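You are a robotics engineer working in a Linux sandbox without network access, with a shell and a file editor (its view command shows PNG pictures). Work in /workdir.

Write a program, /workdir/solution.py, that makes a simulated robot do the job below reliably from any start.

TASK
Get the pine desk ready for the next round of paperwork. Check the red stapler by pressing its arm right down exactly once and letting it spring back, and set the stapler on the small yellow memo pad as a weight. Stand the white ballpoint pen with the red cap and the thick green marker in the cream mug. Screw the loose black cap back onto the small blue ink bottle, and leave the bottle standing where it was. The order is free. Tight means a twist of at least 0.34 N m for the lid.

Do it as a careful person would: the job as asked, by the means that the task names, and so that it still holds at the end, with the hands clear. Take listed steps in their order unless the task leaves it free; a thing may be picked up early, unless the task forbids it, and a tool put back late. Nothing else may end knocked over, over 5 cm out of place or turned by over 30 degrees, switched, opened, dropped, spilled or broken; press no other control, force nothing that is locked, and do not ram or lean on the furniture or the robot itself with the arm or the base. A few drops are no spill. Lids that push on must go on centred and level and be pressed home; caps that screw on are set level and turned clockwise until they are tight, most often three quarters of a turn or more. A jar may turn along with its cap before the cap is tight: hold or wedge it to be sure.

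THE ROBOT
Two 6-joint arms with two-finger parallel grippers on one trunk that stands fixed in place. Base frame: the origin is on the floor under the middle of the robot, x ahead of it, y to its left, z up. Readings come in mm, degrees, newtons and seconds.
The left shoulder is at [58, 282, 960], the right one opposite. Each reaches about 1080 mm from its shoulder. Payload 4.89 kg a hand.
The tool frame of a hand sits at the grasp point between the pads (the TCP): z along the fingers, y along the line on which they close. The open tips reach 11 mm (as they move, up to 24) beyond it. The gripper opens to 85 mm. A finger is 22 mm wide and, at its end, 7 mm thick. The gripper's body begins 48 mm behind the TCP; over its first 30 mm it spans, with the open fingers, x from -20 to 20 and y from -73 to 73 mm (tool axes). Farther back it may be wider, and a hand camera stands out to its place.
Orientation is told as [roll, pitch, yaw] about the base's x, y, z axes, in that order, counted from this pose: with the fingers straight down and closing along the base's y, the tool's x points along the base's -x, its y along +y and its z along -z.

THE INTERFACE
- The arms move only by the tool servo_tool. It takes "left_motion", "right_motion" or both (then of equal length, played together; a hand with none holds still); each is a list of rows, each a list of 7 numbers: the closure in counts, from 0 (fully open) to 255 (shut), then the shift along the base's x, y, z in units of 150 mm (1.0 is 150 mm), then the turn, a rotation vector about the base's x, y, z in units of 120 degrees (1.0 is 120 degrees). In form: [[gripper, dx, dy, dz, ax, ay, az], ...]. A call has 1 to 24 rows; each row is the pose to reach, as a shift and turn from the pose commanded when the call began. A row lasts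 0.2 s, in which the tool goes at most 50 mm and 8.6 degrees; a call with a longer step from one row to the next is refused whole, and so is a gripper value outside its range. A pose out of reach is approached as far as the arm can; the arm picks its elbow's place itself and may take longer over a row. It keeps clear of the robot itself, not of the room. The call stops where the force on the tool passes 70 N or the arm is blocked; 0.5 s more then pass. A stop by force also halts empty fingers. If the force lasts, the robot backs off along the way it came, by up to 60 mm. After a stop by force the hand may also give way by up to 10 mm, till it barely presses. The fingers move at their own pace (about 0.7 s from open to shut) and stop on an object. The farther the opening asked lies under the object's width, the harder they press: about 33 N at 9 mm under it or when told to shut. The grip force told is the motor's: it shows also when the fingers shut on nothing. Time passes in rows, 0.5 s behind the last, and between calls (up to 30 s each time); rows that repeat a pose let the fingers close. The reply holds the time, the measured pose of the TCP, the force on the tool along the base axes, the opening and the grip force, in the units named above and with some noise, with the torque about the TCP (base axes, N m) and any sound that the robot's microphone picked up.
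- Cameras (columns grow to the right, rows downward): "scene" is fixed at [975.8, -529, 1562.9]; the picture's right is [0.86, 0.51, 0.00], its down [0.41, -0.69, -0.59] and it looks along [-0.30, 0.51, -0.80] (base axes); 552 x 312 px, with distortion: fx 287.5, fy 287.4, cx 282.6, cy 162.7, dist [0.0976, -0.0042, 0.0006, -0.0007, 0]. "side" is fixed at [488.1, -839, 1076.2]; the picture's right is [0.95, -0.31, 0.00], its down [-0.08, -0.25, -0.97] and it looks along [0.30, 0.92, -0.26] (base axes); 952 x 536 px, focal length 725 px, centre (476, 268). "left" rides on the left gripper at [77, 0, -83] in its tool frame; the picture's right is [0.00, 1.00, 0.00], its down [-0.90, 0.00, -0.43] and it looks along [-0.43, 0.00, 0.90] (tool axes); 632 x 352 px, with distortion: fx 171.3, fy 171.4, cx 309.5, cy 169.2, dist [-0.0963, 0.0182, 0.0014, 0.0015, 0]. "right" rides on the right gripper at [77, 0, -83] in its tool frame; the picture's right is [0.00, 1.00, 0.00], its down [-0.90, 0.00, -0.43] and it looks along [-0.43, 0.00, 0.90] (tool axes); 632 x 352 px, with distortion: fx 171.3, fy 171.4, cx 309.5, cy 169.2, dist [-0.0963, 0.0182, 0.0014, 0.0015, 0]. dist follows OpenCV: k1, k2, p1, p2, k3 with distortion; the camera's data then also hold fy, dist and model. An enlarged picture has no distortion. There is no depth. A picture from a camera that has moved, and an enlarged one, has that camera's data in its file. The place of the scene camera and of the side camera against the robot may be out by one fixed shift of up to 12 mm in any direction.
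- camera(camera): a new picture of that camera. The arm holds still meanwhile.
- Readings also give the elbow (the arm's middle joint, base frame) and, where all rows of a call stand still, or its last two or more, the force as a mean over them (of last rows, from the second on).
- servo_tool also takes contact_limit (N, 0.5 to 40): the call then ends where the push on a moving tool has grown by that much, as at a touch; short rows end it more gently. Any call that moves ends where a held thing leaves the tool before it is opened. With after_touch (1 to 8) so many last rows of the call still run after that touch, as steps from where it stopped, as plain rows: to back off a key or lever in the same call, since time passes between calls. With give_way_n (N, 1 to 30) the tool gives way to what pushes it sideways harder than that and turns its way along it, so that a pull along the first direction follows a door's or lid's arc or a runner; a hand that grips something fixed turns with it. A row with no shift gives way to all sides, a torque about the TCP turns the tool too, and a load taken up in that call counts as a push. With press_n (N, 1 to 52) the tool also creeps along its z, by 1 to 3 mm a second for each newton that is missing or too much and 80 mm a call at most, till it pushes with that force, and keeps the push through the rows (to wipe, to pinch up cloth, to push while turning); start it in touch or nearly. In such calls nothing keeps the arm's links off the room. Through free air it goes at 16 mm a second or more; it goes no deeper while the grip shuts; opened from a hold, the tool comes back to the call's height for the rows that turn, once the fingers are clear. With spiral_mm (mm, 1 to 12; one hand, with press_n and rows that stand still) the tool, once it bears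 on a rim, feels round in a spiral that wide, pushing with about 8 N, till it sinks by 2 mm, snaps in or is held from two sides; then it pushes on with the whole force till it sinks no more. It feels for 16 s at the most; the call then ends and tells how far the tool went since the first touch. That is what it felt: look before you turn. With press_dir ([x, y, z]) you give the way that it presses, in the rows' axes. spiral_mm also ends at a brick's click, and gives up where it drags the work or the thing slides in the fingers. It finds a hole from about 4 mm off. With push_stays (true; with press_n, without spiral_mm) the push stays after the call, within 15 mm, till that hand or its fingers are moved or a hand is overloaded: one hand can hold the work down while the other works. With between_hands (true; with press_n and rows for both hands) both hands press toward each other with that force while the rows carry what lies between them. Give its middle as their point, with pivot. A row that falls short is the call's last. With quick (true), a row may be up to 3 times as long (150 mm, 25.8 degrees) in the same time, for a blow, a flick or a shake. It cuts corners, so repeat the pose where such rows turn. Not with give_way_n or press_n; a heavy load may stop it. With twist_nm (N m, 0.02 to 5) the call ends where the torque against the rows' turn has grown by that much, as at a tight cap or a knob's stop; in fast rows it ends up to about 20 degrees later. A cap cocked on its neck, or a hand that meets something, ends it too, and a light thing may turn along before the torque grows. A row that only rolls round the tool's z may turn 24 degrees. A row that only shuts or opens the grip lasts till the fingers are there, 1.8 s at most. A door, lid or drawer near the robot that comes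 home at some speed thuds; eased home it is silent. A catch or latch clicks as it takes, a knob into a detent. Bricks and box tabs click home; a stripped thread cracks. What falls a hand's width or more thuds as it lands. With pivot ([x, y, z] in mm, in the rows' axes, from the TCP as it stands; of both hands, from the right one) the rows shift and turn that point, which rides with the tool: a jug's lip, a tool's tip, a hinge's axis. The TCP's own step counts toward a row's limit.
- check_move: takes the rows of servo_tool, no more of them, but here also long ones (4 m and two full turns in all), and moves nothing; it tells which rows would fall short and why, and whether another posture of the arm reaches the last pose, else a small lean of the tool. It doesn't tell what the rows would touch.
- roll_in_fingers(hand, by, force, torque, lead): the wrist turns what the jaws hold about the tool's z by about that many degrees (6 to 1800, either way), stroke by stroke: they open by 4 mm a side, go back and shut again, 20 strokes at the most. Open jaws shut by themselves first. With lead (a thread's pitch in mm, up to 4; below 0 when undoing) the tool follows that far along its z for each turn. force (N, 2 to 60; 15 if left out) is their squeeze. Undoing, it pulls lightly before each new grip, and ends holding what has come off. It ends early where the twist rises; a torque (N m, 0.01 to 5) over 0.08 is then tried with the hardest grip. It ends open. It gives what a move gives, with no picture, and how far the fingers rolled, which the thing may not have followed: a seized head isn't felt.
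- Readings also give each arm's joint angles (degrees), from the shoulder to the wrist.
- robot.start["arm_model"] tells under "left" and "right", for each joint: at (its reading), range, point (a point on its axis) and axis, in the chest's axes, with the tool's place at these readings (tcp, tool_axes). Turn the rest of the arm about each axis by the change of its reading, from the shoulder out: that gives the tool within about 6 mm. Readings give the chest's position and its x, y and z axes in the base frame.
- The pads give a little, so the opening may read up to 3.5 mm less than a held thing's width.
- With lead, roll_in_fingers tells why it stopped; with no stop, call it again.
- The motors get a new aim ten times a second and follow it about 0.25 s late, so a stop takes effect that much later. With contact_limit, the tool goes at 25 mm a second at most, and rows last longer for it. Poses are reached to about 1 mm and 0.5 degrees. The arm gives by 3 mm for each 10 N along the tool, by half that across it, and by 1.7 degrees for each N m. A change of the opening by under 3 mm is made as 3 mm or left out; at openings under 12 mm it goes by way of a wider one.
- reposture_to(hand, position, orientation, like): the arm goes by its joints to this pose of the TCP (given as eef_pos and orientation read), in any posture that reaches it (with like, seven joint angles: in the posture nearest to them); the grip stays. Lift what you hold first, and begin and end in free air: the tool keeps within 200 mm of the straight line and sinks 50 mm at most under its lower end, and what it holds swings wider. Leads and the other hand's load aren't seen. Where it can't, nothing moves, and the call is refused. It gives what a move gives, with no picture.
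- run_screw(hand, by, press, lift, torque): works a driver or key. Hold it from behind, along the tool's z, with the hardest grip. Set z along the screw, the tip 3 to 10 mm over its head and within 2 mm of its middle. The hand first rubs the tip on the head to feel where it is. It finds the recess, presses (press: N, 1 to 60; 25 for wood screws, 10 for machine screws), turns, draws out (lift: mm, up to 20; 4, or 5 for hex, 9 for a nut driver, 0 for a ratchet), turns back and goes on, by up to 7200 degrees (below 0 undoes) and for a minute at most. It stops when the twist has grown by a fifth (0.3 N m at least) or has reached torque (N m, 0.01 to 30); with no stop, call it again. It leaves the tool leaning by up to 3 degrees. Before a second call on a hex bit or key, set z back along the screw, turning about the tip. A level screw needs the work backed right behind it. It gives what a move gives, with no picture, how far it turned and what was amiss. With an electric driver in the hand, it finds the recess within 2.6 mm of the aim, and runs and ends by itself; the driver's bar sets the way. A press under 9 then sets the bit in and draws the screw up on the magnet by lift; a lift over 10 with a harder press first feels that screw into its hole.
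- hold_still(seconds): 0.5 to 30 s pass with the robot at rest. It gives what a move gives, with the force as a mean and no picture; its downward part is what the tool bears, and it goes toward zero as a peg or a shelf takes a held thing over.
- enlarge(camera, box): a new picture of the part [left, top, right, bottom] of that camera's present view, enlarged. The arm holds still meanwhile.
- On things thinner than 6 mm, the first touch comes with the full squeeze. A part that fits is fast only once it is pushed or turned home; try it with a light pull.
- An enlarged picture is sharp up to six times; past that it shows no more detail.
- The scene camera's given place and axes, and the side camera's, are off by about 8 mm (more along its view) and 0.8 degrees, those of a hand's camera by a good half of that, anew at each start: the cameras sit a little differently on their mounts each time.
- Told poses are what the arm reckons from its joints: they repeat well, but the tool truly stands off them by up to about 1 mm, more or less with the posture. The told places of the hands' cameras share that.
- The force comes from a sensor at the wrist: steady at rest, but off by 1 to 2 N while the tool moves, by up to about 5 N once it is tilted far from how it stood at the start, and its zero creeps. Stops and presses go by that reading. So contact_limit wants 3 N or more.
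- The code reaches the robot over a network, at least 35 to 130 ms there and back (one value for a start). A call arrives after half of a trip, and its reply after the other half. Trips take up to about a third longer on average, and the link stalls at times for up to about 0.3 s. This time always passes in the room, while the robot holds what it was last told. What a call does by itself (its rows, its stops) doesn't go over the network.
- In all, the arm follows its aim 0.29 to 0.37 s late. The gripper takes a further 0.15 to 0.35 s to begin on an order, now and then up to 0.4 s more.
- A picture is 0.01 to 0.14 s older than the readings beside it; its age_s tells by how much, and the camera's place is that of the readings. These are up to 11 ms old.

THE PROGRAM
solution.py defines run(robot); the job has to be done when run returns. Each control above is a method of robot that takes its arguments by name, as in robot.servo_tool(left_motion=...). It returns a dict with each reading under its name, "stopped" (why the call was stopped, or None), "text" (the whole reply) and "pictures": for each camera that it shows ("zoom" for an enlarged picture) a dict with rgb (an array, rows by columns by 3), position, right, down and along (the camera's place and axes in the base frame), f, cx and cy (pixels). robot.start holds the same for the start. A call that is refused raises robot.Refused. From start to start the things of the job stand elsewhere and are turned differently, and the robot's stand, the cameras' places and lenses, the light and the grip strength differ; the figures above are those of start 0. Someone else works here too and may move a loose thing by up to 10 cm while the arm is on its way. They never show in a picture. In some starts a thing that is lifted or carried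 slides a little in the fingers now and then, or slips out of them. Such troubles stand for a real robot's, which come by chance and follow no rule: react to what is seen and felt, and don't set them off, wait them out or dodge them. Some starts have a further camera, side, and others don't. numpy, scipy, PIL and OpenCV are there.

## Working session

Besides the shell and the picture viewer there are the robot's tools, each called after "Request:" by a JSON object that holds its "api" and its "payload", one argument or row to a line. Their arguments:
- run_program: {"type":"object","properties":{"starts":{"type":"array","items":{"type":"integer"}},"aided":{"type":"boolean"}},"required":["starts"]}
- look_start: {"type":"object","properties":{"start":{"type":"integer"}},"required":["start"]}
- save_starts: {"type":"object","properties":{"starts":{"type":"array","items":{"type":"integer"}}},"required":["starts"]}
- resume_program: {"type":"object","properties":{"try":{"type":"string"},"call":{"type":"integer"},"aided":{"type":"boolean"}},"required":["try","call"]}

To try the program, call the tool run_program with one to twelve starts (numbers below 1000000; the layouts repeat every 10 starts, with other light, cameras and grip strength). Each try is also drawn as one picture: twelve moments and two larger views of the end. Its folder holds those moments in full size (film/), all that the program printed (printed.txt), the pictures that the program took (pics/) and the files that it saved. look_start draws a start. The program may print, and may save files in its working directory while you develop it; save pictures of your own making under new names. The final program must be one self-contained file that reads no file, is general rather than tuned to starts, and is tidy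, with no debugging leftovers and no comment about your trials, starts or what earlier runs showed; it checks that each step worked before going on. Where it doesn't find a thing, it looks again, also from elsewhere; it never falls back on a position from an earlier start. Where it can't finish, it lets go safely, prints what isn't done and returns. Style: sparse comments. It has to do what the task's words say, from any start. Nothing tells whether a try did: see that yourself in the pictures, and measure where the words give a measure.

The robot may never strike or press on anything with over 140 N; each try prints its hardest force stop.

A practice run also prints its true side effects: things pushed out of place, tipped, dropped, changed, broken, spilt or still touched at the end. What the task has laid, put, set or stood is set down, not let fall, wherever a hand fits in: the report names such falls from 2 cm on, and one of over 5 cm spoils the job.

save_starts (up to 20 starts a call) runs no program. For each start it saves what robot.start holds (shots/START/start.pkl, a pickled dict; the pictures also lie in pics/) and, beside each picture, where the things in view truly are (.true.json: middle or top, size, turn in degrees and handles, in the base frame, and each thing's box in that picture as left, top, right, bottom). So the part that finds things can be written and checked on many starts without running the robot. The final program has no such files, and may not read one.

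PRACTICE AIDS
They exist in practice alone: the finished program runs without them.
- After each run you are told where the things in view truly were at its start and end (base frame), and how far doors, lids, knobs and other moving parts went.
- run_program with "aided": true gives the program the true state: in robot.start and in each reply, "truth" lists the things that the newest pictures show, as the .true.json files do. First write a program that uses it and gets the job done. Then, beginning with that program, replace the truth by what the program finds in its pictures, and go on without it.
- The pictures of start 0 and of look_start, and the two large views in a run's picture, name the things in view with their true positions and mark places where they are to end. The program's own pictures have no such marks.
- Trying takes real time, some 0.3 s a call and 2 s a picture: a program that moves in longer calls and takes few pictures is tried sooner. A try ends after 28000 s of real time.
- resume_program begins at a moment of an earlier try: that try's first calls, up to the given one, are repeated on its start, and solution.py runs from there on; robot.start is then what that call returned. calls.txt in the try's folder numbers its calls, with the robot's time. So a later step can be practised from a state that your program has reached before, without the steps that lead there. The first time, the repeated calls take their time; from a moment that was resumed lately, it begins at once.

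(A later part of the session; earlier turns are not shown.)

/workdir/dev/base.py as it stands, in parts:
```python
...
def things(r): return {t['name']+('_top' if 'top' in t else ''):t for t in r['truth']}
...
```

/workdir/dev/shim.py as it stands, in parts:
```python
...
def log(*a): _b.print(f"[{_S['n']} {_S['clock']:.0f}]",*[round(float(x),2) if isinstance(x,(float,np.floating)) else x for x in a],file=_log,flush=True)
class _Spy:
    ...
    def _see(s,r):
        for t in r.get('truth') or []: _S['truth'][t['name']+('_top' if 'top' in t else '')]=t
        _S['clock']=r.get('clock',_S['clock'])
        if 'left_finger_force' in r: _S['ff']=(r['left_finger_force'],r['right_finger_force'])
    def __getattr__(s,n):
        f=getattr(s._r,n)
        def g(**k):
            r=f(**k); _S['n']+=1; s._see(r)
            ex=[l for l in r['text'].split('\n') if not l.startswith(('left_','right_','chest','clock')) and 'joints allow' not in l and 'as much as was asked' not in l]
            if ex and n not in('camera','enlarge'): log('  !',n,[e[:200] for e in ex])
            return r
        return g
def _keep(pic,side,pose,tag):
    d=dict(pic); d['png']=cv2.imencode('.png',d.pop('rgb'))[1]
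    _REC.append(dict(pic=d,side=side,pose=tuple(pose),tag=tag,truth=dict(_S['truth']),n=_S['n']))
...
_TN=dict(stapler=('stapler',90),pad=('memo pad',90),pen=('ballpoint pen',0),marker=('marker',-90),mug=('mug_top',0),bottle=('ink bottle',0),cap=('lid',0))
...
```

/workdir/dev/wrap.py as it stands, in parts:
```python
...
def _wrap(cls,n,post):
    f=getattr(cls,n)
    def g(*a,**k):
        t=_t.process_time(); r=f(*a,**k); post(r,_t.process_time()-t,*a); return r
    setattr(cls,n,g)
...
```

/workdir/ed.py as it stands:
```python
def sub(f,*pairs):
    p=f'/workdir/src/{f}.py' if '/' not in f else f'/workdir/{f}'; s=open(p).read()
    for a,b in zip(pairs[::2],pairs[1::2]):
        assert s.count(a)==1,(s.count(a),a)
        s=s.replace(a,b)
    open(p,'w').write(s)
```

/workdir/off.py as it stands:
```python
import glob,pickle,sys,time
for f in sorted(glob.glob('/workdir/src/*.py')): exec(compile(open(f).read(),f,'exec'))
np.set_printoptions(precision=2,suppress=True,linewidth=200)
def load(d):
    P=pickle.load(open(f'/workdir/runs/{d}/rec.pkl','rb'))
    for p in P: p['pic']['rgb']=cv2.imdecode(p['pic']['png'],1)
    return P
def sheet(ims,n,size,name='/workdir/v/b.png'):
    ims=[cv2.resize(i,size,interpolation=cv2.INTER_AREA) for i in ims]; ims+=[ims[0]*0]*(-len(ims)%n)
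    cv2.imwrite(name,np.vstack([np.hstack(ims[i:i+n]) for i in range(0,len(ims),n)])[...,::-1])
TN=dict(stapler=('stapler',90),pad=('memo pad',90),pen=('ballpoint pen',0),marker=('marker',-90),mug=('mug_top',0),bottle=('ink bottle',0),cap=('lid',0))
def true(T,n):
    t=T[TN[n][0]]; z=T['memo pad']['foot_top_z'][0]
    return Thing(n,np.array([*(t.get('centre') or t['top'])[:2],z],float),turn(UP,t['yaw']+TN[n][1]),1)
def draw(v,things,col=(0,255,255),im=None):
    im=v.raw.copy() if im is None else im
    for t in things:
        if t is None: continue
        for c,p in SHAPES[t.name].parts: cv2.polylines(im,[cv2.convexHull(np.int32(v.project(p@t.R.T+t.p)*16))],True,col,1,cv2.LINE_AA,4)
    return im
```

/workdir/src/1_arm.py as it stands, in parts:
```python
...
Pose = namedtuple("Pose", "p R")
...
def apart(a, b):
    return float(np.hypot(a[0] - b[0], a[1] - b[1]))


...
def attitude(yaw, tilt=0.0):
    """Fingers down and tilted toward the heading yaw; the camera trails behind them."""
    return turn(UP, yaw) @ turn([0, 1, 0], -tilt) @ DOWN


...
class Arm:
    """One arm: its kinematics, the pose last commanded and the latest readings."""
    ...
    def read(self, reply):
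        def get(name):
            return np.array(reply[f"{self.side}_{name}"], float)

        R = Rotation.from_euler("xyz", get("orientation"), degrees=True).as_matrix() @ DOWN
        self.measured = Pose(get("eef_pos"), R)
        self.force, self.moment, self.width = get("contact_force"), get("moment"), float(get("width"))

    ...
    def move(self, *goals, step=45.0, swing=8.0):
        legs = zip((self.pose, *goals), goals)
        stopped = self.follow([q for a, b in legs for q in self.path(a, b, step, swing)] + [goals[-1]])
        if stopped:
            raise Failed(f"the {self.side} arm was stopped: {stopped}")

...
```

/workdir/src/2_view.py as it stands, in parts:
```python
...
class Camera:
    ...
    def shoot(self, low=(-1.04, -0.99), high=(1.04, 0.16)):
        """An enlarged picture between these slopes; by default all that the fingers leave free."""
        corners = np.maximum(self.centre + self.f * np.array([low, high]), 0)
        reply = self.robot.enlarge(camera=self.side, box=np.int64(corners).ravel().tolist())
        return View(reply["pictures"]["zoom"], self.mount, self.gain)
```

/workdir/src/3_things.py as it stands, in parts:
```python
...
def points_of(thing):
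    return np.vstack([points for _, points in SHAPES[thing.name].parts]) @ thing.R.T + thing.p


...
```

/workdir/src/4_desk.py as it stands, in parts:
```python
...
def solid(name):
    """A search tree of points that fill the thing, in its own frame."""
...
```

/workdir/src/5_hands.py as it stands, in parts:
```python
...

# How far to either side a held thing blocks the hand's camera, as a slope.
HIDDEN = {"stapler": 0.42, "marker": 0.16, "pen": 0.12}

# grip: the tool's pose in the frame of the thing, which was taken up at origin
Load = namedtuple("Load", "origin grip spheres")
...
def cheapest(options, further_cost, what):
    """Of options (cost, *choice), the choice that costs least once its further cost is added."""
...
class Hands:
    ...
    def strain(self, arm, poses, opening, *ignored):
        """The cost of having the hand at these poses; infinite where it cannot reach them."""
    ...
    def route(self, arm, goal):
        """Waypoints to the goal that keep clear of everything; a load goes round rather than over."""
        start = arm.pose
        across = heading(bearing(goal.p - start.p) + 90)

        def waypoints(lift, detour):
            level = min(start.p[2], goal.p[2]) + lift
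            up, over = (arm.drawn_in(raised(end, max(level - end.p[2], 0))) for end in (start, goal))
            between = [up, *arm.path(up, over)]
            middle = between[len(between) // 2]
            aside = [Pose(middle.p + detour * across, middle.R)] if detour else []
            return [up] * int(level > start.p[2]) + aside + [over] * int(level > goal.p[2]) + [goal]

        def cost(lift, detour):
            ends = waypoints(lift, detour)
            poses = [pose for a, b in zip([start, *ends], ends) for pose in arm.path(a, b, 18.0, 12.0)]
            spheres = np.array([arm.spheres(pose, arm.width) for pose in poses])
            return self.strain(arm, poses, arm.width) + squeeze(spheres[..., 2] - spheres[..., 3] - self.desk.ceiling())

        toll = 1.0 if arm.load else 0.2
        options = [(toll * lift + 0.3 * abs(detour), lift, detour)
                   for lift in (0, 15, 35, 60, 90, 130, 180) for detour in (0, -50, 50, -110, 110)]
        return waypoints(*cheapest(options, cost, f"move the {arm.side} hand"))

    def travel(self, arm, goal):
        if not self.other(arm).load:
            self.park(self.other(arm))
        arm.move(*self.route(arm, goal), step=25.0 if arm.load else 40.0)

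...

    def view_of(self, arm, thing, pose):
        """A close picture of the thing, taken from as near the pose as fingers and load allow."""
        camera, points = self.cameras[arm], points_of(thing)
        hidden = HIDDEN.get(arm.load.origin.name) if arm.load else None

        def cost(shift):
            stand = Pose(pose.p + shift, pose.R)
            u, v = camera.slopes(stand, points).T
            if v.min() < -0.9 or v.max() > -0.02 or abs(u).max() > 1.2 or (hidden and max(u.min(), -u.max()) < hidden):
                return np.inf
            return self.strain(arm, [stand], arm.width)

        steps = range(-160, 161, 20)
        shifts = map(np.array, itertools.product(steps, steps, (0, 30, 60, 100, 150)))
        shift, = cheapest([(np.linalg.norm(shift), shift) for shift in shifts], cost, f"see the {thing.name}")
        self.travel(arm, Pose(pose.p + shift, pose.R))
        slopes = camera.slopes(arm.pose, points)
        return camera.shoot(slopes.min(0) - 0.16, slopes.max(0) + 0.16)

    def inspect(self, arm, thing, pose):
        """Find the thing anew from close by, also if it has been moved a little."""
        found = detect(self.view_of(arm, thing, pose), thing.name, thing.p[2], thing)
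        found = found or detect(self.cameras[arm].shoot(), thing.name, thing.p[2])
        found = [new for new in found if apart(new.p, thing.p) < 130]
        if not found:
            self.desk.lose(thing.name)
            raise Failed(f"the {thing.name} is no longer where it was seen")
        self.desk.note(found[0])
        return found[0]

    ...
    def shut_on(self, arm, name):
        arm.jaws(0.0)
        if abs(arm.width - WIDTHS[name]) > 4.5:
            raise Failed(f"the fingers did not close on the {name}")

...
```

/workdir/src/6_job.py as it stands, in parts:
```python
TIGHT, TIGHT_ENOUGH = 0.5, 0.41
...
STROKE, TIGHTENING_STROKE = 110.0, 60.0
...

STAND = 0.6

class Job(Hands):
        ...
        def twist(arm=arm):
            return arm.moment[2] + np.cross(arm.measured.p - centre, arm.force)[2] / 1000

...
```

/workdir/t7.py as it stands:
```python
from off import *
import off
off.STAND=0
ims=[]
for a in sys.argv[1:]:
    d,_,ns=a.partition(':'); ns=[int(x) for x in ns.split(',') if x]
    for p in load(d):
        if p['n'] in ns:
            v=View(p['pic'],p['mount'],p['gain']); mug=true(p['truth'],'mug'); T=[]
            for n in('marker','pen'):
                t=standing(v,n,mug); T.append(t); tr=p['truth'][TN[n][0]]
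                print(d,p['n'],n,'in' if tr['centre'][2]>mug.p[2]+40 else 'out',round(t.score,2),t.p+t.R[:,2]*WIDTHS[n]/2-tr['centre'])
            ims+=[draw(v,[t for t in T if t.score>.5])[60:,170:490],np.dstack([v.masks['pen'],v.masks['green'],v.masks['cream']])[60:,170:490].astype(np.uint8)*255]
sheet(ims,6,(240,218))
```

View /workdir/v/b.png

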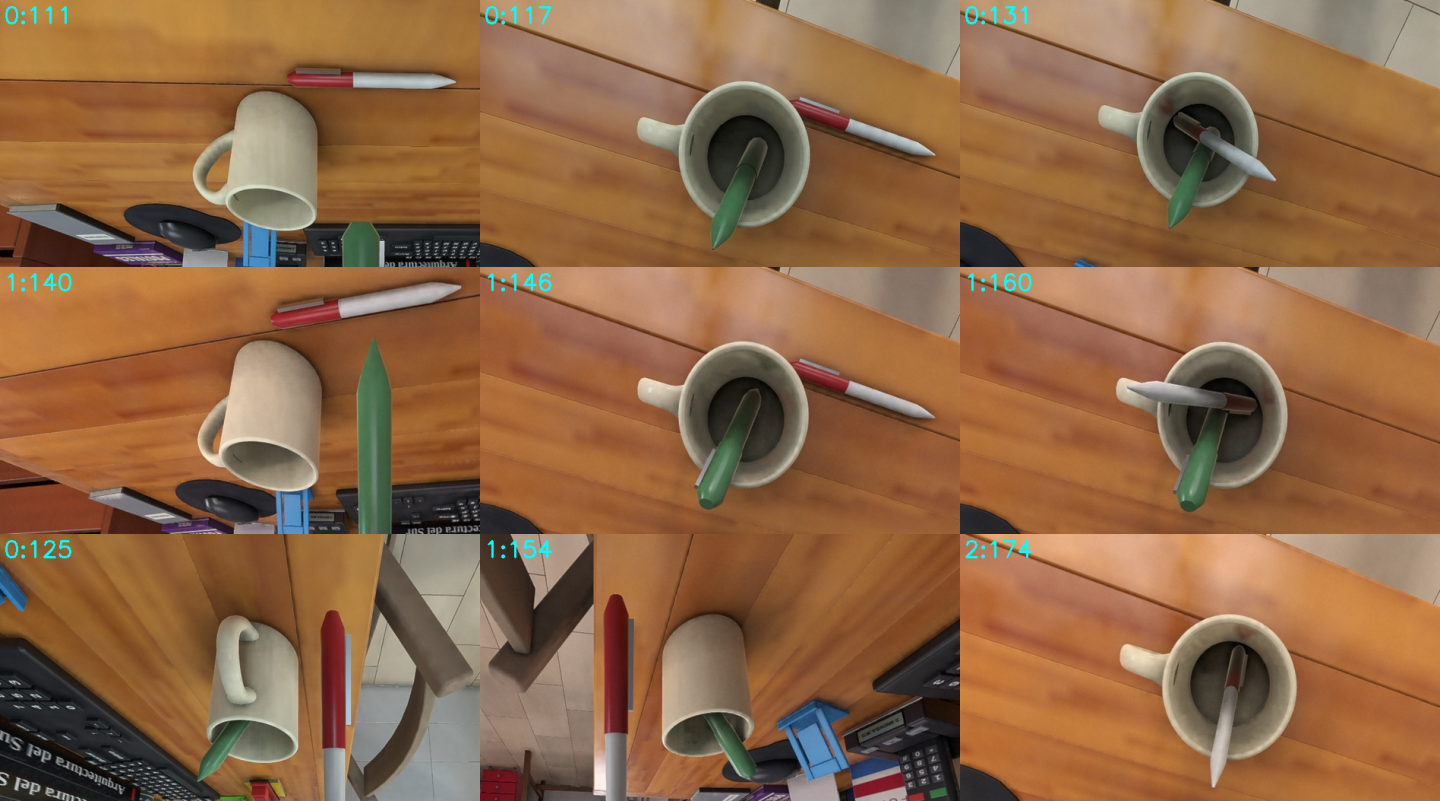

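```bash
cd /workdir && sed -i 's/off.STAND=0/off.STAND=-1/' t7.py && python3 - <<'E'
from ed import sub
sub('6_job','STAND = 0.6','STAND = 0.75','''        start = arm.pose
        for _ in range(12):
            arm.move(start, start)
            zero, felt, most, turned = twist(), 0.0, 0.0, 0.0
            self.shut_on(arm, "cap")
            while felt < TIGHT and turned < TIGHTENING_STROKE:
                turned = min(turned + np.clip((TIGHT - felt) / 0.045, 3, 10), TIGHTENING_STROKE)
''','''        start, most = arm.pose, 0.0
        for _ in range(12):
            arm.move(start, start)
            zero, turned = twist(), 0.0
            self.shut_on(arm, "cap")
            while most < TIGHT and turned < TIGHTENING_STROKE:
                turned = min(turned + np.clip((TIGHT - most) / 0.045, 3, 10), TIGHTENING_STROKE)
''')
s=open('/workdir/src/5_hands.py').read()
old=s[s.index('    def view_of('):s.index('    def inspect(')]
sub('5_hands',old,'''    def view_of(self, arm, thing, pose):
        """A close picture of the thing, taken from as near the pose as fingers and load allow."""
        camera, points = self.cameras[arm], points_of(thing)
        held = camera.slopes(arm.load.grip, solid(arm.load.origin.name).data) if arm.load else np.array([[0.0, 1.0]])
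        aside, ahead = abs(held[:, 0]).max() + 0.08, held[:, 1].min() - 0.1

        def cost(stand):
            u, v = camera.slopes(stand, points).T
            if v.min() < -0.9 or v.max() > 0 or abs(u).max() > 1.2 or (v.max() > ahead and max(u.min(), -u.max()) < aside):
                return np.inf
            return self.strain(arm, [stand], arm.width)

        steps = range(-160, 161, 20)
        options = [(toll + np.linalg.norm(shift), Pose(pose.p + shift, R))
                   for toll, R in [(0, pose.R)] + [(80, attitude(0, 15))] * (not arm.load)
                   for shift in itertools.product(steps, steps, (0, 30, 60, 100, 150))]
        self.travel(arm, *cheapest(options, cost, f"see the {thing.name}"))
        slopes = camera.slopes(arm.pose, points)
        return camera.shoot(slopes.min(0) - 0.16, slopes.max(0) + 0.16)

''','''# How far to either side a held thing blocks the hand's camera, as a slope.
HIDDEN = {"stapler": 0.42, "marker": 0.16, "pen": 0.12}

''','')
sub('dev/shim.py',"        for t in r.get('truth') or []: _S['truth'][t['name']+('_top' if 'top' in t else '')]=t\n",
"""        _S['clock']=r.get('clock',_S['clock'])
        for t in r.get('truth') or []:
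            k=t['name']+('_top' if 'top' in t else ''); old=_S['truth'].get(k); _S['truth'][k]=t
            held=[a for a in _S.get('arms',()) if a.load and _TN[a.load.origin.name][0]==k]
            if held and held[0].side+'_eef_pos' in r:
                a=copy.copy(held[0]); a.read(r); rel=(t['centre']-a.measured.p)@a.measured.R
                if _S.get('load') is not a.load.origin: _S['load']=a.load.origin; _S['rel']=rel
                if np.linalg.norm(rel-_S['rel'])>1.8: log('EVENT slide',k,rel-_S['rel'],'tilt',t['tilt'],'z',t['foot_top_z'],'w',a.width,'down',-a.measured.R[2]); _S['rel']=rel
            elif old and 'centre' in t and 'yaw' in t and apart(t['centre'],old['centre'])>8 and not held and not(k=='lid' and t['centre'][2]>780) and not(k in('marker','ballpoint pen') and min(t['centre'][2],old['centre'][2])>790):
                log('EVENT moved',k,old['centre'],np.subtract(t['centre'],old['centre']),'yaw',t['yaw']-old['yaw'],'tilt',t['tilt'],'last seen',_S.get(('seen',k)))
            _S['seen',k]=_S['n']
""")
E
cat >> dev/wrap.py <<'E'
_wrap(Hands,'__init__',lambda r,t,s,*a:_S.update(arms=s.arms,job=s))
E
cat > dev/extra.py <<'E'
def _extra(arm,tag):
    _S['job'].cameras[arm].shoot((-1.4,-0.99),(1.4,0.58)); _REC[-1].update(tag=tag,pose=tuple(arm.measured),width=arm.width,load=arm.load and (arm.load.origin.name,tuple(arm.load.grip)),things={n:tuple(t) for n,t in _S['job'].desk.things.items()})
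_feel=Arm.feel
def _f(s,*a,**k):
    if not _S['job'].surveys: return _feel(s,*a,**k)
    if s.load: _extra(s,'high')
    r=_feel(s,*a,**k); _extra(s,'low'); return r
Arm.feel=_f
E
cat > ev <<'E'
#!/bin/bash
for d in $(ls -dtr /workdir/runs/$1*); do echo "== $(basename $d)"; grep -E "${2:-EVENT|FAILED|!}" $d/log.txt | sed -E "s/'//g; s/\.0\b//g; s/ +/ /g; s/foot_top_z/z/g; s/centre/c/g" | cut -c1-${3:-260}; done
E
chmod +x ev; ./mk dev/extra.py
```

```text
(no output)
```

Request:
{"api": "run_program", "payload": {
  "starts": [2,3,4,5,6,7,8,9],
  "aided": true
}}

```text
start 2: the program ran to its end; ended at 365 s after 219 calls; force stops 0; side effects: none; picture: runs/013_start2/film.png
truly, at the start (base frame, mm): stapler arm middle [905.0, -22.0, 781.0], turned to -0.0 degrees (shut 0.0, open 7.0); stapler middle [911.0, -22.0, 761.0], turned -93.0 degrees; memo pad middle [941.0, 146.0, 748.0], turned -93.0 degrees; ballpoint pen middle [795.0, -125.0, 749.0], turned 87.0 degrees; mug top [840.0, -219.0, 751.0], turned -93.0 degrees; marker middle [817.0, -610.0, 752.0], turned 70.0 degrees; ink bottle middle [898.0, 385.0, 771.0], turned -133.0 degrees; mug middle [839.0, -236.0, 792.0], turned -93.0 degrees; memory stick middle [815.0, -432.0, 629.0], turned -93.0 degrees; blue phone stand back rest middle [1029.0, -315.0, 795.0], turned to 27.0 degrees (shut 10.0, open 84.0); lid middle [809.0, 114.0, 750.0], turned -93.0 degrees; blue phone stand middle [1029.0, -315.0, 751.0], turned -108.0 degrees; tape dispenser middle [871.0, 615.0, 776.0], turned 177.0 degrees; code card middle [852.0, -545.0, 626.0], turned -93.0 degrees; mouse middle [1061.0, -462.0, 765.0], turned -68.0 degrees; mouse pad middle [1051.0, -461.0, 746.0], turned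 -93.0 degrees
truly, at the end (base frame, mm): stapler arm middle [964.0, -61.0, 781.0], turned to -0.0 degrees (shut 0.0, open 7.0); stapler middle [971.0, -61.0, 761.0], turned -97.0 degrees; memo pad middle [941.0, 146.0, 748.0], turned -93.0 degrees; ballpoint pen middle [856.0, -206.0, 816.0], turned 2.0 degrees; mug top [840.0, -218.0, 751.0], turned -94.0 degrees; marker middle [850.0, -222.0, 814.0], turned 146.0 degrees; ink bottle middle [898.0, 383.0, 771.0], turned -135.0 degrees; mug middle [839.0, -236.0, 792.0], turned -94.0 degrees; lid middle [898.0, 383.0, 796.0], turned 83.0 degrees
truly, parts that move: stapler arm turns from 0 (shut) to 7 (open) degrees: -0 at the start, -0 to 7.3 on the way, -0 at the end; blue phone stand back rest turns from 10 (shut) to 84 (open) degrees: 27 at the start, 27 to 27 on the way, 27 at the end; mouse left button slides from 0 (shut) to 2 (open) mm: -0 at the start, -0 to -0 on the way, -0 at the end; pine desk right first drawer slides from 0 (shut) to 400 (open) mm: 0 at the start, 0 to 0 on the way, 0 at the end; mouse right button slides from 0 (shut) to 2 (open) mm: -0 at the start, -0 to -0 on the way, -0 at the end; keyboard number pad zero key slides from 0 (shut) to 3 (open) mm: -0 at the start, -0 to -0 on the way, -0 at the end; keyboard number pad three key slides from 0 (shut) to 3 (open) mm: -0 at the start, -0 to -0 on the way, -0 at the end; keyboard number pad two key slides from 0 (shut) to 3 (open) mm: -0 at the start, -0 to -0 on the way, -0 at the end
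the stapler's arm did not come to its stop
found no way to take the stapler
found no way to take the stapler
found no way to take the stapler
found no way to take the stapler
Not done: the stapler is not on the memo pad

start 3: the program ran to its end; ended at 264 s after 156 calls; force stops 0; side effects: none; picture: runs/013_start3/film.png
truly, at the start (base frame, mm): stapler arm middle [882.0, -78.0, 796.0], turned to -0.0 degrees (shut 0.0, open 7.0); stapler middle [888.0, -79.0, 776.0], turned -97.0 degrees; memo pad middle [928.0, 87.0, 763.0], turned -97.0 degrees; ballpoint pen middle [766.0, -175.0, 764.0], turned 83.0 degrees; mug top [806.0, -271.0, 766.0], turned -97.0 degrees; marker middle [815.0, -573.0, 767.0], turned 9.0 degrees; ink bottle middle [834.0, 265.0, 786.0], turned -176.0 degrees; lid middle [794.0, 63.0, 765.0], turned -97.0 degrees; mug middle [803.0, -289.0, 807.0], turned -97.0 degrees
truly, at the end (base frame, mm): stapler arm middle [922.0, 84.0, 804.0], turned to -0.0 degrees (shut 0.0, open 7.0); stapler middle [928.0, 87.0, 784.0], turned -67.0 degrees; memo pad middle [928.0, 87.0, 763.0], turned -97.0 degrees; ballpoint pen middle [825.0, -266.0, 830.0], turned -28.0 degrees; mug top [805.0, -271.0, 766.0], turned -97.0 degrees; marker middle [814.0, -275.0, 828.0], turned 58.0 degrees; ink bottle middle [832.0, 261.0, 786.0], turned 155.0 degrees; mug middle [803.0, -289.0, 807.0], turned -97.0 degrees; lid middle [832.0, 261.0, 811.0], turned 75.0 degrees
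truly, parts that move: stapler arm turns from 0 (shut) to 7 (open) degrees: -0 at the start, -0 to 7.3 on the way, -0 at the end; blue phone stand back rest turns from 10 (shut) to 84 (open) degrees: 27 at the start, 27 to 27 on the way, 27 at the end; mouse right button slides from 0 (shut) to 2 (open) mm: -0 at the start, -0 to -0 on the way, -0 at the end; memo holder jaw turns from 0 (shut) to 25 (open) degrees: -0 at the start, -0 to -0 on the way, -0 at the end; answering machine page key slides from 0 (shut) to 2 (open) mm: -0 at the start, -0 to -0 on the way, -0 at the end; cordless phone end key slides from 0 (shut) to 1 (open) mm: -0 at the start, -0 to -0 on the way, -0 at the end; keyboard number pad zero key slides from 0 (shut) to 3 (open) mm: -0 at the start, -0 to -0 on the way, -0 at the end; keyboard right key slides from 0 (shut) to 3 (open) mm: -0 at the start, -0 to -0 on the way, -0 at the end
The desk is ready.

start 4: the program ran to its end; ended at 302 s after 184 calls; force stops 0; side effects: none; picture: runs/013_start4/film.png
truly, at the start (base frame, mm): stapler arm middle [886.0, -35.0, 785.0], turned to -0.0 degrees (shut 0.0, open 7.0); stapler middle [893.0, -35.0, 765.0], turned -91.0 degrees; memo pad middle [917.0, 135.0, 752.0], turned -91.0 degrees; ballpoint pen middle [780.0, -141.0, 753.0], turned 89.0 degrees; mug top [828.0, -233.0, 755.0], turned -91.0 degrees; marker middle [744.0, -610.0, 756.0], turned -18.0 degrees; ink bottle middle [802.0, 390.0, 775.0], turned -75.0 degrees; mug middle [827.0, -251.0, 796.0], turned -91.0 degrees; lid middle [786.0, 98.0, 754.0], turned -91.0 degrees
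truly, at the end (base frame, mm): stapler arm middle [913.0, 128.0, 793.0], turned to -0.0 degrees (shut 0.0, open 7.0); stapler middle [917.0, 134.0, 773.0], turned -32.0 degrees; memo pad middle [917.0, 135.0, 752.0], turned -91.0 degrees; ballpoint pen middle [823.0, -222.0, 816.0], turned 111.0 degrees; mug top [828.0, -233.0, 755.0], turned -91.0 degrees; marker middle [845.0, -232.0, 822.0], turned -58.0 degrees; ink bottle middle [803.0, 392.0, 775.0], turned -87.0 degrees; lid middle [803.0, 392.0, 800.0], turned 77.0 degrees; mug middle [827.0, -251.0, 796.0], turned -91.0 degrees
truly, parts that move: stapler arm turns from 0 (shut) to 7 (open) degrees: -0 at the start, -0 to 7.3 on the way, -0 at the end; blue phone stand back rest turns from 10 (shut) to 84 (open) degrees: 27 at the start, 27 to 27 on the way, 27 at the end; mouse left button slides from 0 (shut) to 2 (open) mm: -0 at the start, -0 to -0 on the way, -0 at the end; mouse right button slides from 0 (shut) to 2 (open) mm: -0 at the start, -0 to -0 on the way, -0 at the end; memo holder jaw turns from 0 (shut) to 25 (open) degrees: -0 at the start, -0 to -0 on the way, -0 at the end; keyboard number pad zero key slides from 0 (shut) to 3 (open) mm: -0 at the start, -0 to -0 on the way, -0 at the end; keyboard number pad three key slides from 0 (shut) to 3 (open) mm: -0 at the start, -0 to -0 on the way, -0 at the end; keyboard number pad two key slides from 0 (shut) to 3 (open) mm: -0 at the start, -0 to -0 on the way, -0 at the end
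The desk is ready.

start 5: the program ran to its end; ended at 256 s after 149 calls; force stops 0; side effects: none; picture: runs/013_start5/film.png
truly, at the start (base frame, mm): stapler arm middle [848.0, 122.0, 780.0], turned to -0.0 degrees (shut 0.0, open 7.0); stapler middle [854.0, 123.0, 760.0], turned -85.0 degrees; memo pad middle [859.0, 294.0, 747.0], turned -85.0 degrees; ballpoint pen middle [754.0, 5.0, 748.0], turned 95.0 degrees; mug top [812.0, -82.0, 750.0], turned -85.0 degrees; marker middle [940.0, -311.0, 750.0], turned 173.0 degrees; ink bottle middle [723.0, 398.0, 770.0], turned -110.0 degrees; mug middle [813.0, -99.0, 791.0], turned -85.0 degrees; lid middle [733.0, 243.0, 749.0], turned -85.0 degrees; green phone stand back rest middle [955.0, 390.0, 793.0], turned to 27.0 degrees (shut 10.0, open 84.0); green phone stand middle [956.0, 390.0, 750.0], turned -85.0 degrees
truly, at the end (base frame, mm): stapler arm middle [860.0, 287.0, 788.0], turned to -0.0 degrees (shut 0.0, open 7.0); stapler middle [859.0, 293.0, 768.0], turned 5.0 degrees; memo pad middle [859.0, 294.0, 747.0], turned -85.0 degrees; ballpoint pen middle [796.0, -70.0, 812.0], turned 91.0 degrees; mug top [812.0, -82.0, 750.0], turned -85.0 degrees; marker middle [822.0, -80.0, 813.0], turned -102.0 degrees; ink bottle middle [728.0, 399.0, 770.0], turned -130.0 degrees; lid middle [728.0, 399.0, 794.0], turned 78.0 degrees
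truly, parts that move: stapler arm turns from 0 (shut) to 7 (open) degrees: -0 at the start, -0 to 7.3 on the way, -0 at the end; green phone stand back rest turns from 10 (shut) to 84 (open) degrees: 27 at the start, 27 to 27 on the way, 27 at the end; mouse right button slides from 0 (shut) to 2 (open) mm: -0 at the start, -0 to -0 on the way, -0 at the end; pine desk right first drawer slides from 0 (shut) to 400 (open) mm: 0 at the start, 0 to 0 on the way, 0 at the end; mouse left button slides from 0 (shut) to 2 (open) mm: -0 at the start, -0 to -0 on the way, -0 at the end; memo holder jaw turns from 0 (shut) to 25 (open) degrees: -0 at the start, -0 to -0 on the way, -0 at the end; blue phone stand back rest turns from 10 (shut) to 84 (open) degrees: 27 at the start, 27 to 27 on the way, 27 at the end; keyboard number pad zero key slides from 0 (shut) to 3 (open) mm: -0 at the start, -0 to -0 on the way, -0 at the end
The desk is ready.

start 6: the program ran to its end; ended at 312 s after 197 calls; force stops 0; side effects: none; picture: runs/013_start6/film.png
truly, at the start (base frame, mm): stapler arm middle [907.0, -30.0, 795.0], turned to -0.0 degrees (shut 0.0, open 7.0); stapler middle [913.0, -30.0, 776.0], turned -94.0 degrees; memo pad middle [946.0, 138.0, 763.0], turned -94.0 degrees; ballpoint pen middle [794.0, -130.0, 763.0], turned 86.0 degrees; mug top [837.0, -225.0, 766.0], turned -94.0 degrees; marker middle [885.0, -394.0, 766.0], turned -126.0 degrees; ink bottle middle [946.0, 352.0, 785.0], turned -72.0 degrees; mug middle [836.0, -243.0, 806.0], turned -94.0 degrees; lid middle [813.0, 108.0, 764.0], turned -94.0 degrees
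truly, at the end (base frame, mm): stapler arm middle [939.0, 135.0, 803.0], turned to -0.0 degrees (shut 0.0, open 7.0); stapler middle [945.0, 138.0, 784.0], turned -64.0 degrees; memo pad middle [946.0, 138.0, 763.0], turned -94.0 degrees; ballpoint pen middle [852.0, -238.0, 830.0], turned -7.0 degrees; mug top [837.0, -225.0, 766.0], turned -94.0 degrees; marker middle [847.0, -223.0, 828.0], turned 88.0 degrees; ink bottle middle [947.0, 352.0, 785.0], turned -69.0 degrees; mug middle [836.0, -243.0, 806.0], turned -94.0 degrees
truly, parts that move: stapler arm turns from 0 (shut) to 7 (open) degrees: -0 at the start, -0 to 7.3 on the way, -0 at the end; blue phone stand back rest turns from 10 (shut) to 84 (open) degrees: 27 at the start, 27 to 27 on the way, 27 at the end; mouse left button slides from 0 (shut) to 2 (open) mm: -0 at the start, -0 to -0 on the way, -0 at the end; mouse right button slides from 0 (shut) to 2 (open) mm: -0 at the start, -0 to -0 on the way, -0 at the end; memo holder jaw turns from 0 (shut) to 25 (open) degrees: -0 at the start, -0 to -0 on the way, -0 at the end; keyboard number pad zero key slides from 0 (shut) to 3 (open) mm: -0 at the start, -0 to -0 on the way, -0 at the end; keyboard number pad three key slides from 0 (shut) to 3 (open) mm: -0 at the start, -0 to -0 on the way, -0 at the end; keyboard number pad two key slides from 0 (shut) to 3 (open) mm: -0 at the start, -0 to -0 on the way, -0 at the end
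The desk is ready.

start 7: the program ran to its end; ended at 334 s after 212 calls; force stops 0; side effects: none; picture: runs/013_start7/film.png
truly, at the start (base frame, mm): stapler arm middle [848.0, -38.0, 782.0], turned to -0.0 degrees (shut 0.0, open 7.0); stapler middle [854.0, -38.0, 762.0], turned -92.0 degrees; memo pad middle [881.0, 131.0, 749.0], turned -92.0 degrees; ballpoint pen middle [740.0, -143.0, 750.0], turned 88.0 degrees; mug top [786.0, -236.0, 752.0], turned -92.0 degrees; marker middle [750.0, -602.0, 752.0], turned -40.0 degrees; ink bottle middle [749.0, 379.0, 772.0], turned 104.0 degrees; mug middle [785.0, -254.0, 793.0], turned -92.0 degrees; lid middle [749.0, 96.0, 751.0], turned -92.0 degrees; blue phone stand back rest middle [977.0, -328.0, 795.0], turned to 27.0 degrees (shut 10.0, open 84.0); blue phone stand middle [977.0, -328.0, 752.0], turned -107.0 degrees
truly, at the end (base frame, mm): stapler arm middle [881.0, 125.0, 790.0], turned to -0.0 degrees (shut 0.0, open 7.0); stapler middle [881.0, 131.0, 770.0], turned -2.0 degrees; memo pad middle [881.0, 131.0, 749.0], turned -92.0 degrees; ballpoint pen middle [800.0, -221.0, 816.0], turned -1.0 degrees; mug top [786.0, -236.0, 752.0], turned -92.0 degrees; marker middle [796.0, -235.0, 814.0], turned 87.0 degrees; ink bottle middle [748.0, 380.0, 772.0], turned 56.0 degrees; lid middle [748.0, 380.0, 796.0], turned 19.0 degrees; mug middle [785.0, -253.0, 793.0], turned -92.0 degrees
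truly, parts that move: stapler arm turns from 0 (shut) to 7 (open) degrees: -0 at the start, -0 to 7.3 on the way, -0 at the end; blue phone stand back rest turns from 10 (shut) to 84 (open) degrees: 27 at the start, 27 to 27 on the way, 27 at the end; mouse left button slides from 0 (shut) to 2 (open) mm: -0 at the start, -0 to -0 on the way, -0 at the end; mouse right button slides from 0 (shut) to 2 (open) mm: -0 at the start, -0 to -0 on the way, -0 at the end; memo holder jaw turns from 0 (shut) to 25 (open) degrees: -0 at the start, -0 to -0 on the way, -0 at the end; keyboard number pad zero key slides from 0 (shut) to 3 (open) mm: -0 at the start, -0 to -0 on the way, -0 at the end; keyboard number pad three key slides from 0 (shut) to 3 (open) mm: -0 at the start, -0 to -0 on the way, -0 at the end; keyboard number pad two key slides from 0 (shut) to 3 (open) mm: -0 at the start, -0 to -0 on the way, -0 at the end
the fingers did not close on the marker
The desk is ready.

start 8: the program ran to its end; ended at 294 s after 179 calls; force stops 0; side effects: none; picture: runs/013_start8/film.png
truly, at the start (base frame, mm): stapler arm middle [887.0, 21.0, 780.0], turned to -0.0 degrees (shut 0.0, open 7.0); stapler middle [893.0, 22.0, 760.0], turned -89.0 degrees; memo pad middle [910.0, 192.0, 747.0], turned -89.0 degrees; ballpoint pen middle [784.0, -89.0, 748.0], turned 91.0 degrees; mug top [836.0, -179.0, 750.0], turned -89.0 degrees; marker middle [812.0, -407.0, 750.0], turned 77.0 degrees; ink bottle middle [880.0, 288.0, 770.0], turned -51.0 degrees; lid middle [781.0, 150.0, 749.0], turned -89.0 degrees; mug middle [836.0, -197.0, 791.0], turned -89.0 degrees; tape dispenser middle [806.0, 654.0, 775.0], turned -179.0 degrees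; tape roll middle [805.0, 692.0, 783.0], turned -89.0 degrees; clipboard jaw middle [948.0, 716.0, 1003.0], turned to -0.0 degrees (shut 0.0, open 22.0)
truly, at the end (base frame, mm): stapler arm middle [908.0, 185.0, 788.0], turned to -0.0 degrees (shut 0.0, open 7.0); stapler middle [911.0, 191.0, 768.0], turned -29.0 degrees; memo pad middle [910.0, 192.0, 747.0], turned -89.0 degrees; ballpoint pen middle [847.0, -167.0, 812.0], turned -21.0 degrees; mug top [836.0, -179.0, 750.0], turned -89.0 degrees; marker middle [846.0, -183.0, 812.0], turned 90.0 degrees; ink bottle middle [880.0, 289.0, 770.0], turned -60.0 degrees; lid middle [880.0, 289.0, 794.0], turned 65.0 degrees; mug middle [836.0, -197.0, 791.0], turned -89.0 degrees
truly, parts that move: stapler arm turns from 0 (shut) to 7 (open) degrees: -0 at the start, -0 to 7.3 on the way, -0 at the end; clipboard jaw turns from 0 (shut) to 22 (open) degrees: -0 at the start, -0 to -0 on the way, -0 at the end; blue phone stand back rest turns from 10 (shut) to 84 (open) degrees: 27 at the start, 27 to 27 on the way, 27 at the end; mouse left button slides from 0 (shut) to 2 (open) mm: -0 at the start, -0 to -0 on the way, -0 at the end; mouse right button slides from 0 (shut) to 2 (open) mm: -0 at the start, -0 to -0 on the way, -0 at the end; memo holder jaw turns from 0 (shut) to 25 (open) degrees: -0 at the start, -0 to -0 on the way, -0 at the end; keyboard number pad zero key slides from 0 (shut) to 3 (open) mm: -0 at the start, -0 to -0 on the way, -0 at the end; keyboard number pad three key slides from 0 (shut) to 3 (open) mm: -0 at the start, -0 to -0 on the way, -0 at the end
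The desk is ready.

start 9: the program ran to its end; ended at 389 s after 242 calls; force stops 0; side effects: none; picture: runs/013_start9/film.png
truly, at the start (base frame, mm): stapler arm middle [871.0, 24.0, 793.0], turned to -0.0 degrees (shut 0.0, open 7.0); stapler middle [877.0, 24.0, 773.0], turned -93.0 degrees; memo pad middle [906.0, 193.0, 760.0], turned -93.0 degrees; ballpoint pen middle [762.0, -79.0, 761.0], turned 87.0 degrees; mug top [808.0, -173.0, 763.0], turned -93.0 degrees; marker middle [743.0, -536.0, 764.0], turned 71.0 degrees; ink bottle middle [887.0, 413.0, 783.0], turned -44.0 degrees; mug middle [807.0, -191.0, 804.0], turned -93.0 degrees; lid middle [774.0, 159.0, 762.0], turned -93.0 degrees
truly, at the end (base frame, mm): stapler arm middle [799.0, 69.0, 793.0], turned to -0.0 degrees (shut 0.0, open 7.0); stapler middle [805.0, 69.0, 773.0], turned -95.0 degrees; memo pad middle [906.0, 193.0, 760.0], turned -93.0 degrees; ballpoint pen middle [817.0, -180.0, 823.0], turned -120.0 degrees; mug top [808.0, -173.0, 763.0], turned -93.0 degrees; marker middle [820.0, -166.0, 827.0], turned 34.0 degrees; ink bottle middle [887.0, 414.0, 783.0], turned -53.0 degrees; mug middle [807.0, -191.0, 804.0], turned -93.0 degrees; lid middle [887.0, 414.0, 808.0], turned 76.0 degrees
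truly, parts that move: stapler arm turns from 0 (shut) to 7 (open) degrees: -0 at the start, -0 to 7.3 on the way, -0 at the end; mouse left button slides from 0 (shut) to 2 (open) mm: -0 at the start, -0 to -0 on the way, -0 at the end; mouse right button slides from 0 (shut) to 2 (open) mm: -0 at the start, -0 to -0 on the way, -0 at the end; blue phone stand back rest turns from 10 (shut) to 84 (open) degrees: 27 at the start, 27 to 27 on the way, 27 at the end; memo holder jaw turns from 0 (shut) to 25 (open) degrees: -0 at the start, -0 to -0 on the way, -0 at the end; keyboard number pad three key slides from 0 (shut) to 3 (open) mm: -0 at the start, -0 to -0 on the way, -0 at the end; keyboard number pad zero key slides from 0 (shut) to 3 (open) mm: -0 at the start, -0 to -0 on the way, -0 at the end; keyboard number pad two key slides from 0 (shut) to 3 (open) mm: -0 at the start, -0 to -0 on the way, -0 at the end
the left arm was stopped: stopped in row 3 (left hand): the held thing left the tool; the commanded pose is now the measured one
the fingers did not close on the stapler
the fingers did not close on the stapler
the fingers did not close on the stapler
Not done: the stapler is not on the memo pad
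```

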